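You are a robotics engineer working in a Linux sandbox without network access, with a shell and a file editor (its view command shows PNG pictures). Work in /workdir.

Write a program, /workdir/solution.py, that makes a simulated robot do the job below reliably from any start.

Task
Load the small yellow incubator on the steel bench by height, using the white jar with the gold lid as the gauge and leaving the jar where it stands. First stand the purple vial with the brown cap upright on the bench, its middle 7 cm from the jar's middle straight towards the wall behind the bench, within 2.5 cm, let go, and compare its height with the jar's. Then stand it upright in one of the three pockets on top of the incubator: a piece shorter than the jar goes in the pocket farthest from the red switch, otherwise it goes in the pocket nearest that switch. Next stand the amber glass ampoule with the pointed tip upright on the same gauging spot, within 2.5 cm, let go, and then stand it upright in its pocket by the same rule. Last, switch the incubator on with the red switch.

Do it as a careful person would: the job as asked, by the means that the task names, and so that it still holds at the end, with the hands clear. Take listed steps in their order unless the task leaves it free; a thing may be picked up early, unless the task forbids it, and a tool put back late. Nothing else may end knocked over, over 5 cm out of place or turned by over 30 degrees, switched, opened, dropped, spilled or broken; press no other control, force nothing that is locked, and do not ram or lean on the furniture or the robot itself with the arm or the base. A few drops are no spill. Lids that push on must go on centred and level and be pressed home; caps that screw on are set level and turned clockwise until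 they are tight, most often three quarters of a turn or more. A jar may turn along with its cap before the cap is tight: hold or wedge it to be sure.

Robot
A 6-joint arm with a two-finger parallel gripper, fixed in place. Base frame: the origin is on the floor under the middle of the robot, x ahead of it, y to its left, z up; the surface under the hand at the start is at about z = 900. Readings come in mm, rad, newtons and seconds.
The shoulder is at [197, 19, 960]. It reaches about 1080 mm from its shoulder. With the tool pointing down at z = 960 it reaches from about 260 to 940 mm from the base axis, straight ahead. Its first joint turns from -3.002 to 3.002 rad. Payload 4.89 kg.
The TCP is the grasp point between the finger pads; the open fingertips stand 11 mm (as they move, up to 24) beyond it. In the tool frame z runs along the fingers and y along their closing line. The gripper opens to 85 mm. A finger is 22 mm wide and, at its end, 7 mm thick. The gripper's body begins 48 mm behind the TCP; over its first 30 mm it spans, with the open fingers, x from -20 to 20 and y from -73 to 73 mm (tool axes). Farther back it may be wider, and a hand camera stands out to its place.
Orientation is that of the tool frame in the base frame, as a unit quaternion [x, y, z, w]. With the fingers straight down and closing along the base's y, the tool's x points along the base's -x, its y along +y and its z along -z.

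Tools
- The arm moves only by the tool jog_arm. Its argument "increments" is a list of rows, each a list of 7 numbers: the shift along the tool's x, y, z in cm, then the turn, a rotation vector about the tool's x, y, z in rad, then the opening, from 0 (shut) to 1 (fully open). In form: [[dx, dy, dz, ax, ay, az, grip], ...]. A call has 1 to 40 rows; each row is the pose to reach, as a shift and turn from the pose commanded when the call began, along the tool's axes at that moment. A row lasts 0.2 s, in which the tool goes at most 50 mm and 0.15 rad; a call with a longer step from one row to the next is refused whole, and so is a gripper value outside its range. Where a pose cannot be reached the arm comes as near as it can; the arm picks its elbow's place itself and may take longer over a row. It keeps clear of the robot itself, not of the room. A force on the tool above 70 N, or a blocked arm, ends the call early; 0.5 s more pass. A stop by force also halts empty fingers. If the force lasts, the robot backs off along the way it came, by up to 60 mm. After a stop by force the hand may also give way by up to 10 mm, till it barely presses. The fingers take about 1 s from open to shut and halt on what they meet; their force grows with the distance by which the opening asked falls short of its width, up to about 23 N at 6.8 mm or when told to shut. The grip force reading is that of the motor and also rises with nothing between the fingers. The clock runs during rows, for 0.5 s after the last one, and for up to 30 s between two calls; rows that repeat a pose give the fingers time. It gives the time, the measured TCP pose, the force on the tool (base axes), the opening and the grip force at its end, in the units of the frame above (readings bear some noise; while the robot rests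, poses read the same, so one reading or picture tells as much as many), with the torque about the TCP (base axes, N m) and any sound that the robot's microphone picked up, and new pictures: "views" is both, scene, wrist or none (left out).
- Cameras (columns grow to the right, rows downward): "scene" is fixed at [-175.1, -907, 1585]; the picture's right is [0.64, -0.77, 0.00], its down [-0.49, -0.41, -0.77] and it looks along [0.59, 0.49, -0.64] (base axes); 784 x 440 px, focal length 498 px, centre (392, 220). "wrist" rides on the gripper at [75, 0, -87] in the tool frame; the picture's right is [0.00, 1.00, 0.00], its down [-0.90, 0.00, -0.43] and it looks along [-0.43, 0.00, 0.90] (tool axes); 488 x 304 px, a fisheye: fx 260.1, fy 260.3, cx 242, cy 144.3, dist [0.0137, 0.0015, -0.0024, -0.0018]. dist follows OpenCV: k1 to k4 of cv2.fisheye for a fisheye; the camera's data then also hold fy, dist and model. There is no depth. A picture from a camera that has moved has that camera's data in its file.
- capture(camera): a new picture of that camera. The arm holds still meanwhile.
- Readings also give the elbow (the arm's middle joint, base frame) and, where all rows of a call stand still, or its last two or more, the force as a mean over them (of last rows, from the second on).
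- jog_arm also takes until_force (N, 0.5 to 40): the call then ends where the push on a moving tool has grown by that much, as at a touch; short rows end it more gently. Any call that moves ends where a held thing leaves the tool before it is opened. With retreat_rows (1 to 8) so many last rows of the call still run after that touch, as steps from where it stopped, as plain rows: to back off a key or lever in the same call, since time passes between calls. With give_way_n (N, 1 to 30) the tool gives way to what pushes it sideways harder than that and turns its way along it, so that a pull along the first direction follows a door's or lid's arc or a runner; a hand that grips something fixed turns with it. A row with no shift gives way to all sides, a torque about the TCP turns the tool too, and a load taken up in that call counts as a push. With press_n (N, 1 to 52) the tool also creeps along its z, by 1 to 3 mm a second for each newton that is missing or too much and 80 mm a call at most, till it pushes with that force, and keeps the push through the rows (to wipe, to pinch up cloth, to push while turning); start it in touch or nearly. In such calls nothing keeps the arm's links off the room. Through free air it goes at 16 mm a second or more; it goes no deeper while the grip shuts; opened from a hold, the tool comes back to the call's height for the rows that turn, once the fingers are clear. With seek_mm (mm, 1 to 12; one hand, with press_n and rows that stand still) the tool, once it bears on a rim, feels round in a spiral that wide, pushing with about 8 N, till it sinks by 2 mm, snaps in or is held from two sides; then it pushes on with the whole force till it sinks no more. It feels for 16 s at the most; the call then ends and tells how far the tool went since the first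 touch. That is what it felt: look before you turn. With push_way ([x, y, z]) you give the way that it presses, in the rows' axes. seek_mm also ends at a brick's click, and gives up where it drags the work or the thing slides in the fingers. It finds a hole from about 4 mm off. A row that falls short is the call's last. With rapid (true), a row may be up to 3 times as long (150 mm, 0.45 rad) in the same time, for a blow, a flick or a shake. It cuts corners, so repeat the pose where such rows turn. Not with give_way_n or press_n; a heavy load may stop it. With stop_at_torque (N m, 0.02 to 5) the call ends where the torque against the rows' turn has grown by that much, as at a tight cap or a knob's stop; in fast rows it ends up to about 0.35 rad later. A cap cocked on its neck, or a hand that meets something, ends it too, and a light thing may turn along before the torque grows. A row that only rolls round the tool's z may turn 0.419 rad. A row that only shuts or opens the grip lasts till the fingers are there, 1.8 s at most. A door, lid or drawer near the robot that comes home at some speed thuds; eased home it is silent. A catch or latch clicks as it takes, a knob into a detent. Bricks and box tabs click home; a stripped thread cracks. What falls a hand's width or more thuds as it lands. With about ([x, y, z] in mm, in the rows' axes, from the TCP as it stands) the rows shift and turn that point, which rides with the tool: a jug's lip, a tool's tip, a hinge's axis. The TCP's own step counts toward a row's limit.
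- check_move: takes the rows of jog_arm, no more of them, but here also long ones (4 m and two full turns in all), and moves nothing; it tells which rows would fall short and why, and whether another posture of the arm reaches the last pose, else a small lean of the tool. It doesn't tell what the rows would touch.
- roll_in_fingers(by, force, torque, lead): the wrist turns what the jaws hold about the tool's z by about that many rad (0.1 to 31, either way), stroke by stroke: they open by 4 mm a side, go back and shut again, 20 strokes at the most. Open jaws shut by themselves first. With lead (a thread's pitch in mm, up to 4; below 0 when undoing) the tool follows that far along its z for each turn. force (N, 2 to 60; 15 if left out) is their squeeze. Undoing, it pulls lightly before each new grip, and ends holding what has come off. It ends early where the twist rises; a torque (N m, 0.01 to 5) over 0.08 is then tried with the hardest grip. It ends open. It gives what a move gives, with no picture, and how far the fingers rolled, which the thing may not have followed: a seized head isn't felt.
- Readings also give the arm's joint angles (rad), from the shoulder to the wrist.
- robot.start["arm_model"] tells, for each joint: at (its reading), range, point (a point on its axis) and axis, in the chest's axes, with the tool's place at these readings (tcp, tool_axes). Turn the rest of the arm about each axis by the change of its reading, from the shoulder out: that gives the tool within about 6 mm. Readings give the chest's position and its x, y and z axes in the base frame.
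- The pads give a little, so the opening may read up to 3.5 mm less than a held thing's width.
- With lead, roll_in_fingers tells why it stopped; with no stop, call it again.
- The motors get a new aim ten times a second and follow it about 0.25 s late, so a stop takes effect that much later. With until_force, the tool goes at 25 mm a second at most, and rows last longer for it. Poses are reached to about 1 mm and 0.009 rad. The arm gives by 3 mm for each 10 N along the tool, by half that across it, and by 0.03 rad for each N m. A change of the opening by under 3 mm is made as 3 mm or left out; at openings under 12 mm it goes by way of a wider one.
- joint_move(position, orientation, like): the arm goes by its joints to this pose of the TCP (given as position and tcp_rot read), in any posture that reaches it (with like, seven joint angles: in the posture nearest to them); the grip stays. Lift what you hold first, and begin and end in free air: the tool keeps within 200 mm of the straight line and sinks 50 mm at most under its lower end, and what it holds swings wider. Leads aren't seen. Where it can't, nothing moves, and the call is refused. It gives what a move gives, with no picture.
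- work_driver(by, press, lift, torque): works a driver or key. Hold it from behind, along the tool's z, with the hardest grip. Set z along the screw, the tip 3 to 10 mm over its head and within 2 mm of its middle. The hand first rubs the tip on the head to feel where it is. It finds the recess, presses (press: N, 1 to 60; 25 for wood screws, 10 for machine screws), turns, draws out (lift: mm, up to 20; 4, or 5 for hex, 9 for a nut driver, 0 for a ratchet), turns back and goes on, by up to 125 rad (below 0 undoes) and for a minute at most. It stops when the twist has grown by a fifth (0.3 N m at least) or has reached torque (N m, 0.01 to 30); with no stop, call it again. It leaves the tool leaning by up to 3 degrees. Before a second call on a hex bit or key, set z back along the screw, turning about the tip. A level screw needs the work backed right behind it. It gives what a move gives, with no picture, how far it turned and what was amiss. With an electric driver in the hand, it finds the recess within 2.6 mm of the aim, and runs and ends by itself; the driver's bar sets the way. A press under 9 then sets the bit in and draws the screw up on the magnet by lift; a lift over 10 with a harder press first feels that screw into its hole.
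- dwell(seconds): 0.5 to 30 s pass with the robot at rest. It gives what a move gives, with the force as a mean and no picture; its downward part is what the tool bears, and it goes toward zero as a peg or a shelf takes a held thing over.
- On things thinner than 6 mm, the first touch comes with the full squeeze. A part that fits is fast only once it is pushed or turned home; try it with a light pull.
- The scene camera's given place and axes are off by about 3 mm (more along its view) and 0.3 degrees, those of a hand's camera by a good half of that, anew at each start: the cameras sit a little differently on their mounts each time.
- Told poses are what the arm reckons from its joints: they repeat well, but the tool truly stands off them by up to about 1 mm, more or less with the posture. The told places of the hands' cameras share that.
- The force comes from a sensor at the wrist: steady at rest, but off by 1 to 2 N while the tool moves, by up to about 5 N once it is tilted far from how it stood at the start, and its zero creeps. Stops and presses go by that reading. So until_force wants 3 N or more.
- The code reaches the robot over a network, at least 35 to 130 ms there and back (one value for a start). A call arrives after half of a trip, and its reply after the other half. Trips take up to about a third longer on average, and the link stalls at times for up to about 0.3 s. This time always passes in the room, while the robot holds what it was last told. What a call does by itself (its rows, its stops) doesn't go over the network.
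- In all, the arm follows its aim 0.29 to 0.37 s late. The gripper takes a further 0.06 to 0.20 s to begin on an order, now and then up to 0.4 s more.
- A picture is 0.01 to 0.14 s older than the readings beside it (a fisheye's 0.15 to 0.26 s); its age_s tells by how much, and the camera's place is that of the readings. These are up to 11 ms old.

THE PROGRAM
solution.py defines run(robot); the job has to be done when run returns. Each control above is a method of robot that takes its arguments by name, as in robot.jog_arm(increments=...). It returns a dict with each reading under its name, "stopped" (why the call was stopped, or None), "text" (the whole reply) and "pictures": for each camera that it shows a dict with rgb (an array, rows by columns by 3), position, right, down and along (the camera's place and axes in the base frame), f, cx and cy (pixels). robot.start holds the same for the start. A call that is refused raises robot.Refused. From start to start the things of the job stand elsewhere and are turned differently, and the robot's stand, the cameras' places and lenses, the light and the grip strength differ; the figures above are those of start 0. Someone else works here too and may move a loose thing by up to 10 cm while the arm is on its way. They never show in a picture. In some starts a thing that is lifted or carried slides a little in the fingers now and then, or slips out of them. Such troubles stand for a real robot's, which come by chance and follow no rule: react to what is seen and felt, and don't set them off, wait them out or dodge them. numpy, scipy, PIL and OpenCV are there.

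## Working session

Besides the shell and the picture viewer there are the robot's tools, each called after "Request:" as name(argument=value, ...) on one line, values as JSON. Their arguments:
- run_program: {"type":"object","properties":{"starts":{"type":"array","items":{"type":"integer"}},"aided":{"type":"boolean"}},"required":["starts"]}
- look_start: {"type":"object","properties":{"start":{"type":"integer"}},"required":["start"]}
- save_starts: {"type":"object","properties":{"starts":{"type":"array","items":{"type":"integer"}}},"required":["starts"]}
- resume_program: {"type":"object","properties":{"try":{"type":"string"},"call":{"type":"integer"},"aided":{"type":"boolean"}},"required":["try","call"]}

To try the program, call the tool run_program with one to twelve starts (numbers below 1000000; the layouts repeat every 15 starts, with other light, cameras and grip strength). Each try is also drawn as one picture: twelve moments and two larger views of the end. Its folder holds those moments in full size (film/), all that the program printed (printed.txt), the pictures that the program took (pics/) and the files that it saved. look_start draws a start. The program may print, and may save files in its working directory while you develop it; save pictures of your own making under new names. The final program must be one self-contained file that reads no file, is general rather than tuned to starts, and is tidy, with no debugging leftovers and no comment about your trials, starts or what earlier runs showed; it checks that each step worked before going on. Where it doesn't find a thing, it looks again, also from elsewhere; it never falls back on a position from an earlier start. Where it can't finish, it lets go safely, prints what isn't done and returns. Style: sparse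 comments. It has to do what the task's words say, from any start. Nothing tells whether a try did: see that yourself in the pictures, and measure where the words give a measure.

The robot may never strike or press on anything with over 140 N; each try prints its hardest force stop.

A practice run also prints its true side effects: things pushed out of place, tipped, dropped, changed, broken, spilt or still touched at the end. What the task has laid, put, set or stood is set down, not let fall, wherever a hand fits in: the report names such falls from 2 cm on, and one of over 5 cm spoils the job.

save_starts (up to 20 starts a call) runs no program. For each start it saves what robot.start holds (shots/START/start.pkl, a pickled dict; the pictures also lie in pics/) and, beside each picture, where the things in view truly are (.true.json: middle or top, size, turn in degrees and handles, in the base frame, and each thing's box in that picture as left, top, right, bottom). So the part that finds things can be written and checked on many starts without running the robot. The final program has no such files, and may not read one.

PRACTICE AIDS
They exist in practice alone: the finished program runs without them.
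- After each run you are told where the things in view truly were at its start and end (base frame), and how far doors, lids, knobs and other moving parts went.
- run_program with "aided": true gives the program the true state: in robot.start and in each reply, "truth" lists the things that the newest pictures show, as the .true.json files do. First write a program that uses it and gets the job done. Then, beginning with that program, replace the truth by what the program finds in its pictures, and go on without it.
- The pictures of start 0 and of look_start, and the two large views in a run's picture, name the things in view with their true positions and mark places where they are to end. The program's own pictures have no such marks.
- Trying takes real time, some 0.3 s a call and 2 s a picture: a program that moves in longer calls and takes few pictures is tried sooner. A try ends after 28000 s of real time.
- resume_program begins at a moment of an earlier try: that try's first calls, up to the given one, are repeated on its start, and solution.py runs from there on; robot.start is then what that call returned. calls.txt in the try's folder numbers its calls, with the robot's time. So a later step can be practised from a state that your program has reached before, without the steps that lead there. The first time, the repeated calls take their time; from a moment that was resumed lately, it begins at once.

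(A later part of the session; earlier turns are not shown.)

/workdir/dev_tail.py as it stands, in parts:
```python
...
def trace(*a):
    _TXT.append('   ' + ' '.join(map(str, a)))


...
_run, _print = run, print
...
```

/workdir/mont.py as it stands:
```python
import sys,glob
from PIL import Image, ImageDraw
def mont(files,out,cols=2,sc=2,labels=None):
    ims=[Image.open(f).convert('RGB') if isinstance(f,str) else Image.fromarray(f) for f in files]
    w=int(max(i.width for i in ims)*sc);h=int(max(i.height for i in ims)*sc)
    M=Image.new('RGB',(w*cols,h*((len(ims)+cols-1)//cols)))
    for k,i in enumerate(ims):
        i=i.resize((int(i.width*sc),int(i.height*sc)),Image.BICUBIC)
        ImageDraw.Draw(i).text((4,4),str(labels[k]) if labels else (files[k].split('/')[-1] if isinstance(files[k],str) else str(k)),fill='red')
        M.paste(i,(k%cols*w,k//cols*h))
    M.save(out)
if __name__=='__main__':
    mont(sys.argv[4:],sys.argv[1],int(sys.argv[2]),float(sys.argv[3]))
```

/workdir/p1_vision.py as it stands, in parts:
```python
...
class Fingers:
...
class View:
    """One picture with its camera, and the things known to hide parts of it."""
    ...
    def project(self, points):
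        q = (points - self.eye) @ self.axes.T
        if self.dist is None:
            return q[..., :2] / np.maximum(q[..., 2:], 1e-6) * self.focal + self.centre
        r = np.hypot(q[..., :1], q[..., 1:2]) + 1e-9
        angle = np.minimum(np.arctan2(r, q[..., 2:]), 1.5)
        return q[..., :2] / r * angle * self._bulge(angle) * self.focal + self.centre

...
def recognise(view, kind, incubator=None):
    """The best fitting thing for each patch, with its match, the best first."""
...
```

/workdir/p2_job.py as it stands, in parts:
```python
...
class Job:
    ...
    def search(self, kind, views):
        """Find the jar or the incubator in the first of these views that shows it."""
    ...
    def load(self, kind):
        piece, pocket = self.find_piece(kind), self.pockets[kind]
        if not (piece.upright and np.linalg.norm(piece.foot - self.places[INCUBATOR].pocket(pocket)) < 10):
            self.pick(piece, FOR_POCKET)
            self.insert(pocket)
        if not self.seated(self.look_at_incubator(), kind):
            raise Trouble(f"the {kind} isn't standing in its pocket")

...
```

```bash
cd /workdir && cat > tr.sh <<'E'
# usage: tr.sh RUN PATTERN BEFORE AFTER [occurrence]
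n=$(grep -n "$2" runs/$1/trace.txt | sed -n "${5:-1}p" | cut -d: -f1)
sed -n "$((n-$3>0?n-$3:1)),$((n+$4))p" runs/$1/trace.txt | sed 's/ g cream\[[^ ]* [^ ]* [^ ]*//; s/ cubator\[[^ ]* [^ ]* [^ ]*//; s/np.float64//g; s/np\.//g; s/\.0\([],]\)/\1/g; s/would fall short.*//; s/no clear posture.*//' | cut -c1-${W:-175}
E
sh tr.sh 015_start25 "fingers missed" 22 14; echo -----; sh tr.sh 015_start26 "force on the tool" 14 3; echo; sh tr.sh 015_start26 "can't get" 8 1; echo ----;  sh tr.sh 015_start32 "can't get" 14 1
```

```text
>>> Setback: injected drop in load/insert
c152 t207 recover [266.3, -612.8, 1052.9] F[0.2, 1, 0.5] gap 0.0 18.5  
   ranked [((39.8), (48.0), 0.1, 42), ((35.4), (47.9), 0.4, 42)]
c154 t209 load/find_piece/look_at/travel [242.9, -587.3, 1043.4] F[-1, 1, 0.3] gap 42.4 0.1  
c155 pic61 load/find_piece/look_at st vial[406, -654, 969]/0 ampoule[324, -606, 908]/90
   pieces [('ampoule', [326, -606, 908], False_, 0.8), ('ampoule', [300, -616, 908], False_, 0.32)]
c157 t212 load/find_piece/look_at/travel [200.7, -482, 1102] F[-1.9, 1.4, -0.1] gap 42.4 0.1  
c158 pic62 load/find_piece/look_at st vial[406, -654, 969]/0 ampoule[324, -606, 908]/90
   pieces [('ampoule', [325, -608, 908], False_, 0.7), ('ampoule', [530, -765, 908], False_, 0.56)]
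   ranked [((8.3), (21.5), 0.1, 42), ((6.8), (21.5), 0.4, 42)]
c160 t215 load/find_piece/look_at/travel [297.3, -580.5, 1043.6] F[-0.8, 0.7, -0.1] gap 42.4 0.1  
c161 pic63 load/find_piece/look_at st vial[406, -654, 969]/0 ampoule[324, -606, 908]/90
   pieces [('ampoule', [325, -606, 908], False_, 0.8), ('vial', [434, -654, 973], False_, 0.65)]
   ranked [((3.6), (20.7), 8.8, (68.0)), ((1.5), (26.2), 7.5, (68.0))]
c163 t218 load/pick/stand_up/take [302.6, -546.5, 1015.8] F[-2.1, -0.1, -0.5] gap 68.5 0.0  
c164 t220 load/pick/stand_up/take [310.2, -565.6, 975.5] F[-1.8, 1.4, 0.2] gap 68.5 0.0  
c165 pic64 load/pick/stand_up/take/confirm st vial[406, -654, 969]/0 ampoule[324, -606, 908]/90
   confirm [ 325.5 -608.4  908. ] 0.75
c166 t223 load/pick/stand_up/take [319.4, -593.2, 926.6] F[-2, 0.5, 0.3] gap 68.5 0.0  
c167 pic65 load/pick/stand_up/take/confirm st vial[406, -654, 969]/0 ampoule[324, -606, 908]/90
   confirm [ 325.6 -608.7  908. ] 0.75
c168 t226 load/pick/stand_up/take [319.1, -593, 926.9] F[-2.1, 0.6, -0.4] gap 36.0 0.0  
>>> Setback: the fingers missed the ampoule
c169 t228 recover [319.1, -593.1, 926.8] F[-2.1, 0.4, -0.6] gap 53.2 0.0  
c170 t230 recover [319.1, -592.7, 1050.1] F[-1.6, 0.5, -1.1] gap 53.2 0.0  
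   ranked [((7.5), (20.5), 0.1, 42), ((7.7), (21.2), 3.6, 42)]
c172 t232 load/find_piece/look_at/travel [298.5, -582.3, 1044.3] F[-0.9, 1.3, 0.2] gap 42.4 0.0  
c173 pic66 load/find_piece/look_at st vial[406, -654, 969]/0 ampoule[335, -607, 908]/96
   pieces [('ampoule', [336, -606, 908], False_, 0.78), ('vial', [432, -652, 973], False_, 0.63), ('ampoule', [312, -617, 908], False_, 0.33)]
   ranked [((-3.7), (14.5), 8.8, (82.0)), ((-3.7), (14.5), 8.8, (68.0))]
>>> Setback: the hand can't get at the ampoule
c174 t235 recover [298.5, -582.3, 1044.2] F[-1.1, 1.4, 0.4] gap 59.2 0.1  
c175 t237 recover [298.6, -582.3, 1052.2] F[-0.4, 0.7, -0.4] gap 59.2 0.0  
   ranked [((3.0), (14.4), 0.1, 42), ((2.6), (14.4), 0.4, 42)]
c177 t239 load/find_piece/look_at/travel [308.6, -579.2, 1043.3] F[-1.2, 1, -0.2] gap 42.4 0.0  
c178 pic67 load/find_piece/look_at st vial[406, -654, 969]/0 ampoule[335, -607, 908]/96
   pieces [('ampoule', [336, -606, 908], False_, 0.77), ('vial', [437, -658, 973], False_, 0.66), ('ampoule', [312, -617, 908], False_, 0.31)]
-----
   stays jar [  70.5 -638.8  900. ] 0.96
   leg [ 150. -691.  900.] 55 22.0
c34 t46 gauge/carry [146.8, -684.8, 971.6] F[-0.3, 1.4, 0.2] gap 16.3 33.5  
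c35 pic15 gauge/carry/check_hold st vial[148, -688, 946]/1 ampoule[270, -266, 928]/0
   hold [0.2 0.2 0.6] 0.66
   pieces []
   leg [ 120. -688.  900.] 36 22.0
c36 t48 gauge/carry [117.7, -682.9, 972.6] F[0.2, 0.7, 0.9] gap 16.3 33.8  
c37 pic16 gauge/carry/check_hold st vial[119, -687, 948]/1 ampoule[270, -266, 928]/0
   hold [-0.1 -0.2 -0.5] 0.63
   pieces []
c38 t51 gauge/set_down [117.2, -681.9, 966.1] F[0, 0.7, 1] gap 16.3 33.9  
c39 pic17 gauge/set_down/check_hold st vial[119, -686, 941]/1 ampoule[270, -266, 928]/0
   hold [0.1 0.2 0.4] 0.47
c40 t54 gauge/set_down/touch_down [117.5, -682.5, 948.9] F[-0.5, 1.1, 2.2] gap 16.3 33.9 stopped in row 11: the force on the tool changed by as much as was asked; the commande
   touch [-0.3  0.1 -0.9]
c41 t56 gauge/set_down/let_go [117.5, -682.5, 948.9] F[-0.6, 0.6, 1.7] gap 33.1 0.2  
c42 t58 gauge/set_down/let_go [112.4, -667.8, 1007.1] F[-0.8, 1, 0.4] gap 33.1 0.0  

   touch [17.  17.5  7.9]
c177 t258 load/pick/stand_up/put_aside/set_down/let_go [318.3, -461, 926] F[-0.2, -0.1, 2.2] gap 34.4 0.0  
c178 t260 load/pick/stand_up/put_aside/set_down/let_go [317.7, -460.9, 986] F[-0.7, -0.6, 0.5] gap 34.4 0.1  
c179 pic62 load/pick/stand_up/confirm st vial[328, -452, 908]/87 ampoule[270, -266, 928]/0
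   confirm [ 327.8 -451.8  908. ] 0.88
c180 t262 load/pick/stand_up [317.6, -461, 1023.5] F[-1.5, -0.6, 1.3] gap 34.4 0.0  
c181 t265 load/pick/stand_up [317.6, -461.1, 1023.4] F[-0.2, 0, 0.9] gap 34.4 0.1  
   ranked [((-3.9), (97.6), 0, 42.0)]
>>> Setback: the hand can't get at the vial
c182 t267 recover [317.6, -461.1, 1023.4] F[0, -0.5, 0.8] gap 51.1 0.1  
----
c92 t124 load/pick/stand_up/put_aside [224.2, -605.3, 957.4] F[0.3, -0.5, -0.3] gap 48.0 41.9  
c93 t126 load/pick/stand_up/put_aside [225.6, -604, 957.9] F[0.4, -0.4, 0.3] gap 48.0 42.0  
c94 t127 load/pick/stand_up/put_aside/set_down [225.6, -604.2, 942.5] F[0.2, -0.4, -0.2] gap 48.0 41.6  
c95 pic38 load/pick/stand_up/put_aside/set_down/check_hold st vial[235, -616, 924]/88 ampoule[325, -501, 928]/0
   hold [ 0.   0.4 -0. ] 0.82
c96 t130 load/pick/stand_up/put_aside/set_down/touch_down [225.8, -604.2, 926.8] F[0.1, -0.5, 0.5] gap 48.0 41.5 stopped in row 11: the force on the tool changed by as much as
   touch [17.6 17.   8.2]
c97 t132 load/pick/stand_up/put_aside/set_down/let_go [225.8, -604.2, 926.8] F[0.3, -0.7, 0] gap 65.7 0.0  
c98 t134 load/pick/stand_up/put_aside/set_down/let_go [206.7, -583, 979.7] F[0.3, -0.1, -0.6] gap 65.7 0.0  
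c99 pic39 load/pick/stand_up/confirm st vial[235, -616, 908]/87 ampoule[325, -501, 928]/0
   confirm [ 237.4 -616.9  908. ] 0.87
c100 t135 load/pick/stand_up [206.8, -582.8, 1020.8] F[0.4, 0.1, -0.6] gap 65.7 0.0  
c101 t138 load/pick/stand_up [207.2, -582.6, 1020.5] F[-0.1, 0.3, 0] gap 65.7 0.1  
   ranked [((-10.9), (0.1), 0, 42.0)]
>>> Setback: the hand can't get at the vial
c102 t140 recover [207.2, -582.6, 1020.5] F[-0.2, 0.2, 0.1] gap 83.6 0.1  
```

```bash
cd /workdir && sh tr.sh 015_start28 "INJECTED" 2 22 | grep -v check; sh tr.sh 015_start28 "isn't where" 14 0;  sh tr.sh 015_start26 "Setback: stopped in row 4" 12 1; python - <<'E'
import pickle,re
from mont import mont
A=pickle.load(open('runs/015_start28/log.pkl','rb')); B=pickle.load(open('runs/015_start25/log.pkl','rb'))
i=[k for k,l in enumerate(A) if l['tag'].startswith('load/insert')][-1]
ims=[A[i+1],A[i+2],A[i+3],B[63],B[65],B[66]]
mont([l['pic']['rgb'] for l in ims],'v/a.png',3,1.2,[l['tag'] for l in ims])
E
```

```text
   hold [-0.1 -0.5 -0.5] 0.8
   stays incubator [ 417.4 -715.3  900. ] 0.97
c70 t99 load/insert [439.2, -688.1, 1024.7] INJECTED
>>> Setback: injected drop in load/insert
c71 t100 recover [438.9, -688.1, 1052.7] F[0.7, 0.6, -0.5] gap 0.0 33.8  
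   ranked [((-20.6), (0.7), 0.1, 42), ((-19.3), (2.7), 4.1, 42)]
c73 t102 load/find_piece/look_at/travel [415.2, -664.4, 1043.1] F[0.1, -0.6, -0.1] gap 42.2 0.1  
c74 pic31 load/find_piece/look_at st vial[442, -690, 969]/0 ampoule[294, -591, 928]/0
   pieces [('vial', [468, -693, 973], False_, 0.63)]
c76 t105 load/find_piece/look_at/travel [268.2, -489.1, 1100.7] F[0, 0.1, 0.1] gap 42.2 0.0  
c77 pic32 load/find_piece/look_at st vial[442, -690, 969]/0 ampoule[294, -591, 928]/0
   pieces [('ampoule', [295, -594, 928], True_, 0.79), ('ampoule', [571, -835, 908], False_, 0.59)]
c79 t108 load/find_piece/look_at/travel [235.5, -532.6, 1103.1] F[-0.8, -0.8, -0.2] gap 42.2 0.1  
c80 pic33 load/find_piece/look_at st vial[442, -690, 969]/0 ampoule[294, -591, 928]/0
   pieces [('ampoule', [295, -593, 928], True_, 0.81), ('vial', [563, -792, 908], False_, 0.6)]
   ranked [((8.2), (25.9), 0.1, 42), ((9.8), (25.4), 0.4, 42)]
c82 t111 load/find_piece/look_at/travel [267.6, -565.3, 1043.5] F[0.1, -0.2, 0.5] gap 42.2 0.0  
c83 pic34 load/find_piece/look_at st vial[442, -690, 969]/0 ampoule[294, -591, 928]/0
   pieces [('ampoule', [295, -592, 928], True_, 0.83), ('ampoule', [597, -814, 908], False_, 0.5)]
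c85 t113 load/find_piece/look_at/travel [212.2, -552.3, 1102.4] F[-0.2, -0.1, 0.1] gap 42.2 0.0  
c86 pic35 load/find_piece/look_at st vial[442, -690, 969]/0 ampoule[294, -591, 928]/0
   pieces [('ampoule', [295, -592, 928], True_, 0.8), ('vial', [584, -786, 908], False_, 0.79)]
c88 t116 load/find_piece/lookouts [197.4, -468.7, 1123.8] F[0.1, 0.2, -0.6] gap 42.2 0.0  
c89 pic36 load/find_piece/lookouts st vial[442, -690, 969]/0 ampoule[294, -591, 928]/0
   pieces [('ampoule', [295, -593, 928], True_, 0.77)]
c173 pic62 load/find_piece/lookouts st vial[442, -690, 969]/0 ampoule[294, -591, 928]/0
   pieces [('ampoule', [295, -590, 928], True_, 0.61)]
>>> Setback: the vial isn't to be seen
c174 t215 recover [-48.5, -716.3, 1122.4] F[-0.2, -0.2, -0.4] gap 58.8 0.0  
   ranked [((-20.6), (0.7), 0.1, 42), ((-19.3), (2.7), 4.1, 42)]
c176 t219 load/find_piece/look_at/travel [277, -523.2, 1043.5] F[0.4, 0.1, 0.4] gap 42.2 0.0  
c177 t221 load/find_piece/look_at/travel [414.8, -664.5, 1043.1] F[0, 0.5, -0.2] gap 42.2 0.0  
c178 pic63 load/find_piece/look_at st vial[442, -690, 969]/0 ampoule[294, -591, 928]/0
   pieces [('vial', [467, -692, 973], False_, 0.64)]
   ranked [((7.5), (19.6), 2.5, 42), ((7.5), (19.6), 3.5, 42)]
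c180 t225 load/pick/stand_up/take [456.2, -698, 1093.5] F[-0.1, 0.9, -0.6] gap 42.2 0.0  
c181 t227 load/pick/stand_up/take [456.3, -697.9, 1049.2] F[-0.2, -0.7, 1.2] gap 42.2 0.1  
c182 pic64 load/pick/stand_up/take/confirm st vial[442, -690, 969]/0 ampoule[294, -591, 928]/0
   confirm [ 463.4 -682.7  973. ] 0.53
>>> Setback: the vial isn't where it was
c83 t118 load/pick/stand_up/put_aside/set_down/let_go [203.4, -573.1, 926.1] F[-0.3, -0.5, 0.8] gap 34.0 0.2  
c84 t120 load/pick/stand_up/put_aside/set_down/let_go [203.5, -573.2, 986.2] F[-0.6, -0.7, 0] gap 34.0 0.0  
c85 pic33 load/pick/stand_up/confirm st vial[210, -559, 908]/87 ampoule[270, -266, 928]/0
   confirm [ 209.2 -559.8  908. ] 0.87
c86 t122 load/pick/stand_up [203.7, -573.2, 1023.6] F[-0.4, -0.4, -0.1] gap 34.0 0.2  
c87 t124 load/pick/stand_up [203.7, -573.3, 1023.7] F[-0.8, -1, -0.4] gap 34.0 0.1  
   ranked [((7.4), (88.1), 0, 42.0)]
c89 t128 load/pick/stand_up/take [123.2, -629.5, 981.8] F[0.3, 2.7, 1.4] gap 42.0 0.1  
c90 t129 load/pick/stand_up/take [152.5, -605.6, 955.7] F[-0.4, 1.4, 1.4] gap 42.0 0.1  
c91 pic34 load/pick/stand_up/take/confirm st vial[210, -559, 908]/87 ampoule[270, -266, 928]/0
   confirm [ 210.4 -558.9  908. ] 0.8
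c92 t131 load/pick/stand_up/take [159.3, -600.4, 951.1] F[0.8, 2.2, 2.4] gap 42.0 0.0 stopped in row 4: the force on the tool changed by as much as was asked; the commanded po
>>> Setback: stopped in row 4: the force on the tool changed by as much as was asked
c93 t133 recover [159.4, -600.4, 951.3] F[0.7, 2.6, 4.3] gap 59.2 0.1  
```

View /workdir/v/a.png

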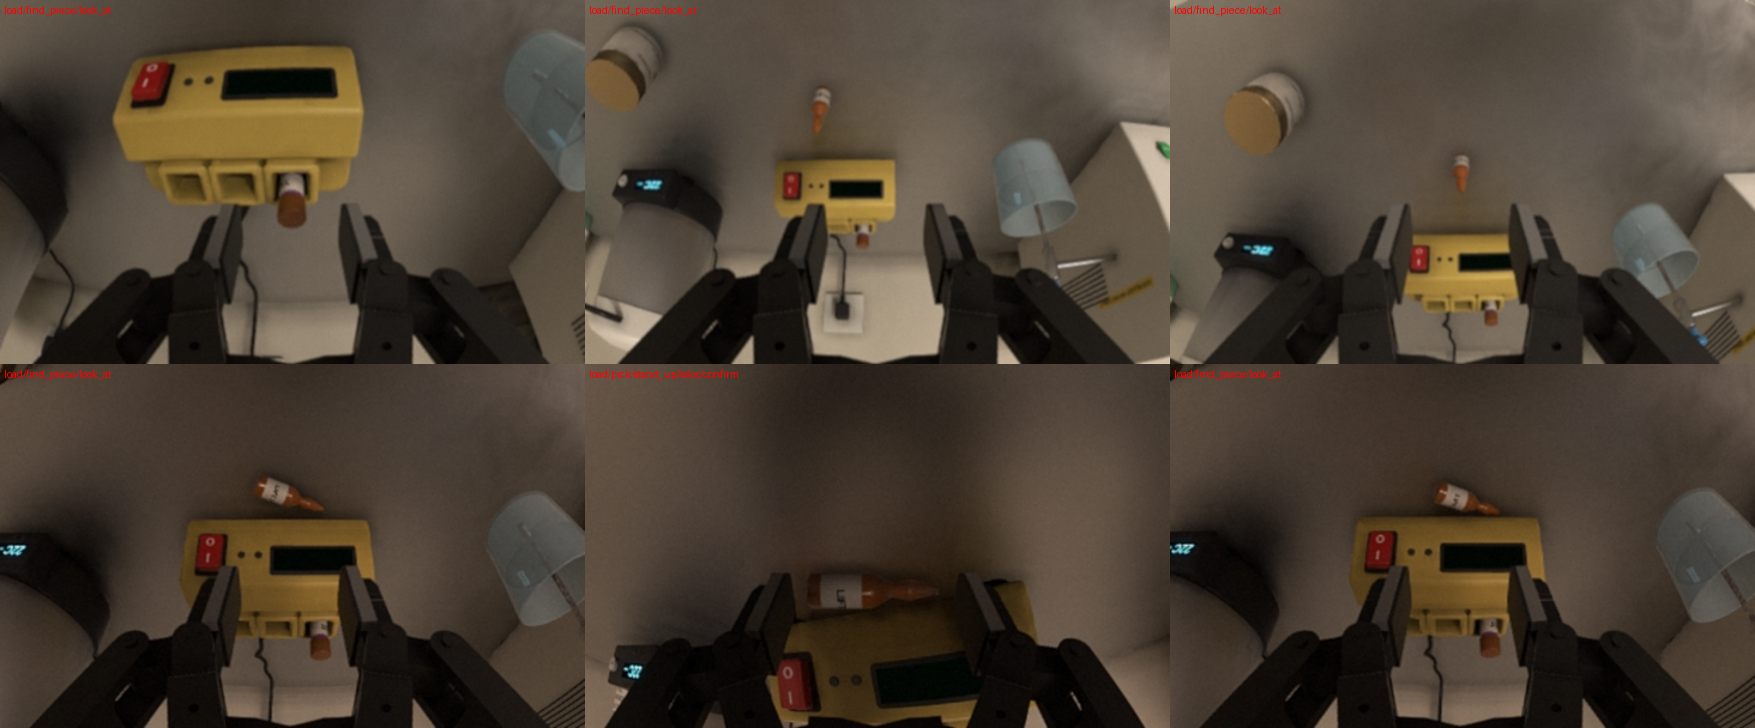

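```bash
cd /workdir && for k in 1 2 3; do sh tr.sh 015_start30 "Setback: stopped" 9 5 $k; echo ---; done
```

```text
c87 t131 gauge/stays/search/lookouts [455.3, -585.1, 1072.6] F[-0.4, 0.4, -0.1] gap 16.8 26.1  
c89 t134 gauge/stays/search/lookouts [199.3, -467.6, 1124.7] F[0.5, -0.1, 0] gap 16.5 26.3  
c90 pic32 gauge/stays/search/lookouts st vial[198, -467, 1099]/15 ampoule[513, -322, 928]/0
   search jar 0.93
   leg [ 201. -628.  900.] 72 22.0
c91 t137 gauge/carry [199.7, -468, 972.4] F[-0.2, 0.2, 0] gap 16.5 25.8  
c92 pic33 gauge/carry/check_hold st vial[198, -467, 947]/15 ampoule[513, -322, 928]/0
   hold [ 0.5 -0.2  1.9] 0.71
c93 t140 gauge/carry [199.9, -614.2, 972.4] F[-0.1, 0.7, 0.3] gap 0.0 20.4 stopped in row 8: the held thing left the tool; the commanded pose is now the measured one 
>>> Setback: stopped in row 8: the held thing left the tool
c94 t142 recover [200.4, -614, 1052.7] F[-0.3, 0.9, -0.4] gap 0.0 20.7  
   ranked [((34.0), (71.6), 0.1, 42), ((38.2), (73.7), 0.4, 42)]
c96 t144 gauge/find_piece/look_at/travel [173.8, -593, 1043.6] F[-0.8, 0.4, 0.4] gap 41.5 0.1  
c97 pic34 gauge/find_piece/look_at st vial[185, -558, 908]/87 ampoule[513, -322, 928]/0
   pieces [('vial', [185, -558, 908], False_, 0.83)]
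---
c112 t162 gauge/pick/stand_up/put_aside/carry [178.1, -548.7, 948.6] F[-0.2, 0.2, -0.4] gap 16.8 25.7  
c113 pic40 gauge/pick/stand_up/put_aside/carry/check_hold st vial[184, -558, 930]/87 ampoule[513, -322, 928]/0
   hold [-0.1 -0.1 -0. ] 0.82
c114 t164 gauge/pick/stand_up/put_aside/carry [247.2, -596.2, 948.6] F[-1.1, 0.3, -0.1] gap 16.8 25.5  
c115 pic41 gauge/pick/stand_up/put_aside/carry/check_hold st vial[253, -606, 930]/87 ampoule[513, -322, 928]/0
   hold [-0.2 -0.1 -0. ] 0.83
   pieces []
c116 t166 gauge/pick/stand_up/put_aside [245.9, -598.3, 956.9] F[-0.4, 0.2, -0.7] gap 16.8 26.0  
c117 t168 gauge/pick/stand_up/put_aside [244.6, -604.4, 956.5] F[-0.1, 0.3, -0.1] gap 0.0 21.3 stopped in row 6: the held thing left the tool; the commanded pose is now the me
>>> Setback: stopped in row 6: the held thing left the tool
c118 t170 recover [244.7, -604.6, 1054] F[0, 0.3, -0.9] gap 0.0 21.6  
   ranked [((98.9), (101.9), 0.1, 42), ((94.5), (102.3), 0.4, 42)]
c120 t173 gauge/find_piece/look_at/travel [229.3, -579.1, 1043.4] F[-0.2, -0.1, 0.3] gap 42.0 0.1  
c121 pic42 gauge/find_piece/look_at st vial[249, -602, 908]/87 ampoule[513, -322, 928]/0
   pieces [('vial', [250, -602, 908], False_, 0.86)]
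---
   hold [-0.  -0.1 -0.1] 0.71
   stays jar [ 105.8 -674.1  900. ] 0.96
   leg [ 185. -725.  900.] 55 22.0
c174 t252 gauge/carry [183, -720, 970.9] F[-0.5, 0.9, 0.3] gap 16.8 25.4  
c175 pic61 gauge/carry/check_hold st vial[185, -724, 946]/1 ampoule[513, -322, 928]/0
   hold [-0.3 -0.2 -0.9] 0.76
   pieces []
   leg [ 155. -724.  900.] 36 22.0
c176 t254 gauge/carry [153.6, -717.5, 970.6] F[-0.2, 0.5, 0] gap 0.0 19.9 stopped in row 4: the held thing left the tool; the commanded pose is now the measured one 
>>> Setback: stopped in row 4: the held thing left the tool
c177 t256 recover [153.7, -717.8, 1052.9] F[-0.4, 0.7, -0.5] gap 0.0 19.8  
   ranked [((14.5), (4.9), 3.6, 42), ((14.0), (5.0), 3.9, 42)]
c179 t259 gauge/find_piece/look_at/travel [140.8, -708.8, 1047.1] F[-0.2, 0.2, 0.2] gap 42.0 0.0  
c180 pic62 gauge/find_piece/look_at st vial[252, -695, 908]/87 ampoule[513, -322, 928]/0
   pieces [('vial', [253, -696, 908], False_, 0.87)]
---
```

```bash
cd /workdir && grep -n "noticed" runs/015*/trace.txt | cut -c1-120; sh tr.sh 015_start30 "noticed" 3 14 1; cat > t2.py <<'E'
import pickle,re,sys,glob,numpy as np, solution as S
from mont import mont
ims=[]
for d in sorted(glob.glob(sys.argv[1])):
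  T=open(d+'/trace.txt').read().split('\n')
  for i in [k for k,l in enumerate(T) if 'noticed' in l][:1]:
    n=int([re.search(r'pic(\d+)',l)[1] for l in T[:i] if re.search(r' pic(\d+)',l)][-1])
    L=pickle.load(open(d+'/log.pkl','rb')); l=L[n]
    v=S.View(l['pic'],[S.Fingers(l['p'],l['R'],l['gap'])])
    S._print(d,n,[(np.round(j.foot),m,v.project(j.middle)) for j,m in S.recognise(v,S.JAR)])
    ims+=[l['pic']['rgb'],np.dstack([v.maps[...,S.GOLD]*255]*3).astype(np.uint8)]
mont(ims,'v/a.png',4,1,['']*len(ims))
E
python t2.py 'runs/015*'
```

```text
runs/015_start26/trace.txt:173:   noticed jar [ 318. -604.  900.]
runs/015_start30/trace.txt:63:   noticed jar [ 361. -609.  900.]
runs/015_start30/trace.txt:298:   noticed jar [ 349. -613.  900.]
runs/015_start31/trace.txt:267:   noticed jar [ 328. -592.  900.]
runs/015_start32/trace.txt:152:   noticed jar [ 260. -634.  900.]
c41 t54 gauge/pick/stand_up/put_aside/carry [278.5, -590.1, 949.4] F[0, 1, 0] gap 16.8 26.0  
c42 pic16 gauge/pick/stand_up/put_aside/carry/check_hold st vial[283, -578, 931]/88 ampoule[513, -322, 928]/0
   hold [-0.1 -0.1 -0. ] 0.9
   noticed jar [ 361. -609.  900.]
   pieces []
c43 t59 gauge/pick/stand_up/put_aside [290.8, -587.2, 957] F[-0.3, 0.2, 0.1] gap 16.8 25.8  
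c44 t62 gauge/pick/stand_up/put_aside [274.1, -587.7, 957.3] F[0.5, 1, 0.3] gap 16.8 26.5  
c45 t64 gauge/pick/stand_up/put_aside/set_down [274.2, -587.7, 943.9] F[-0.1, 0.7, 0.5] gap 16.8 25.9  
c46 pic17 gauge/pick/stand_up/put_aside/set_down/check_hold st vial[283, -579, 925]/88 ampoule[513, -322, 928]/0
   hold [ 0.2 -0.3  0. ] 0.88
c47 t67 gauge/pick/stand_up/put_aside/set_down/touch_down [273.5, -587.2, 926.6] F[-0.1, -0.1, 0.7] gap 16.8 25.7 stopped in row 12: the force on the tool changed by as much a
   touch [16.4 17.5  8. ]
c48 t69 gauge/pick/stand_up/put_aside/set_down/let_go [273.5, -587.2, 926.6] F[-0.2, 0.1, 0.7] gap 34.5 0.0  
c49 t71 gauge/pick/stand_up/put_aside/set_down/let_go [273.4, -587, 986.5] F[-0.3, 0.2, -0.6] gap 34.5 0.1  
c50 pic18 gauge/pick/stand_up/confirm st vial[283, -578, 908]/87 ampoule[513, -322, 928]/0
   confirm [ 282.3 -578.9  908. ] 0.87
c51 t73 gauge/pick/stand_up [273.3, -587.1, 1023.4] F[-0.1, 0.5, -0.3] gap 34.5 0.0  
c52 t75 gauge/pick/stand_up [273.3, -587.2, 1023.5] F[0, 0.7, 0] gap 34.5 0.2  
runs/015_start26 40 [(array([ 319., -604.,  900.]), 0.8332312107086182, array([435.62496241,  68.83954968]))]
runs/015_start30 16 [(array([ 362., -611.,  900.]), 0.7884300351142883, array([395.69829243, 170.05300265]))]
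runs/015_start31 63 [(array([ 328., -593.,  900.]), 0.7787832021713257, array([423.61314612,  87.60357373]))]
runs/015_start32 37 [(array([ 264., -634.,  900.]), 0.8122389316558838, array([224.65561631, 207.67932768]))]
```

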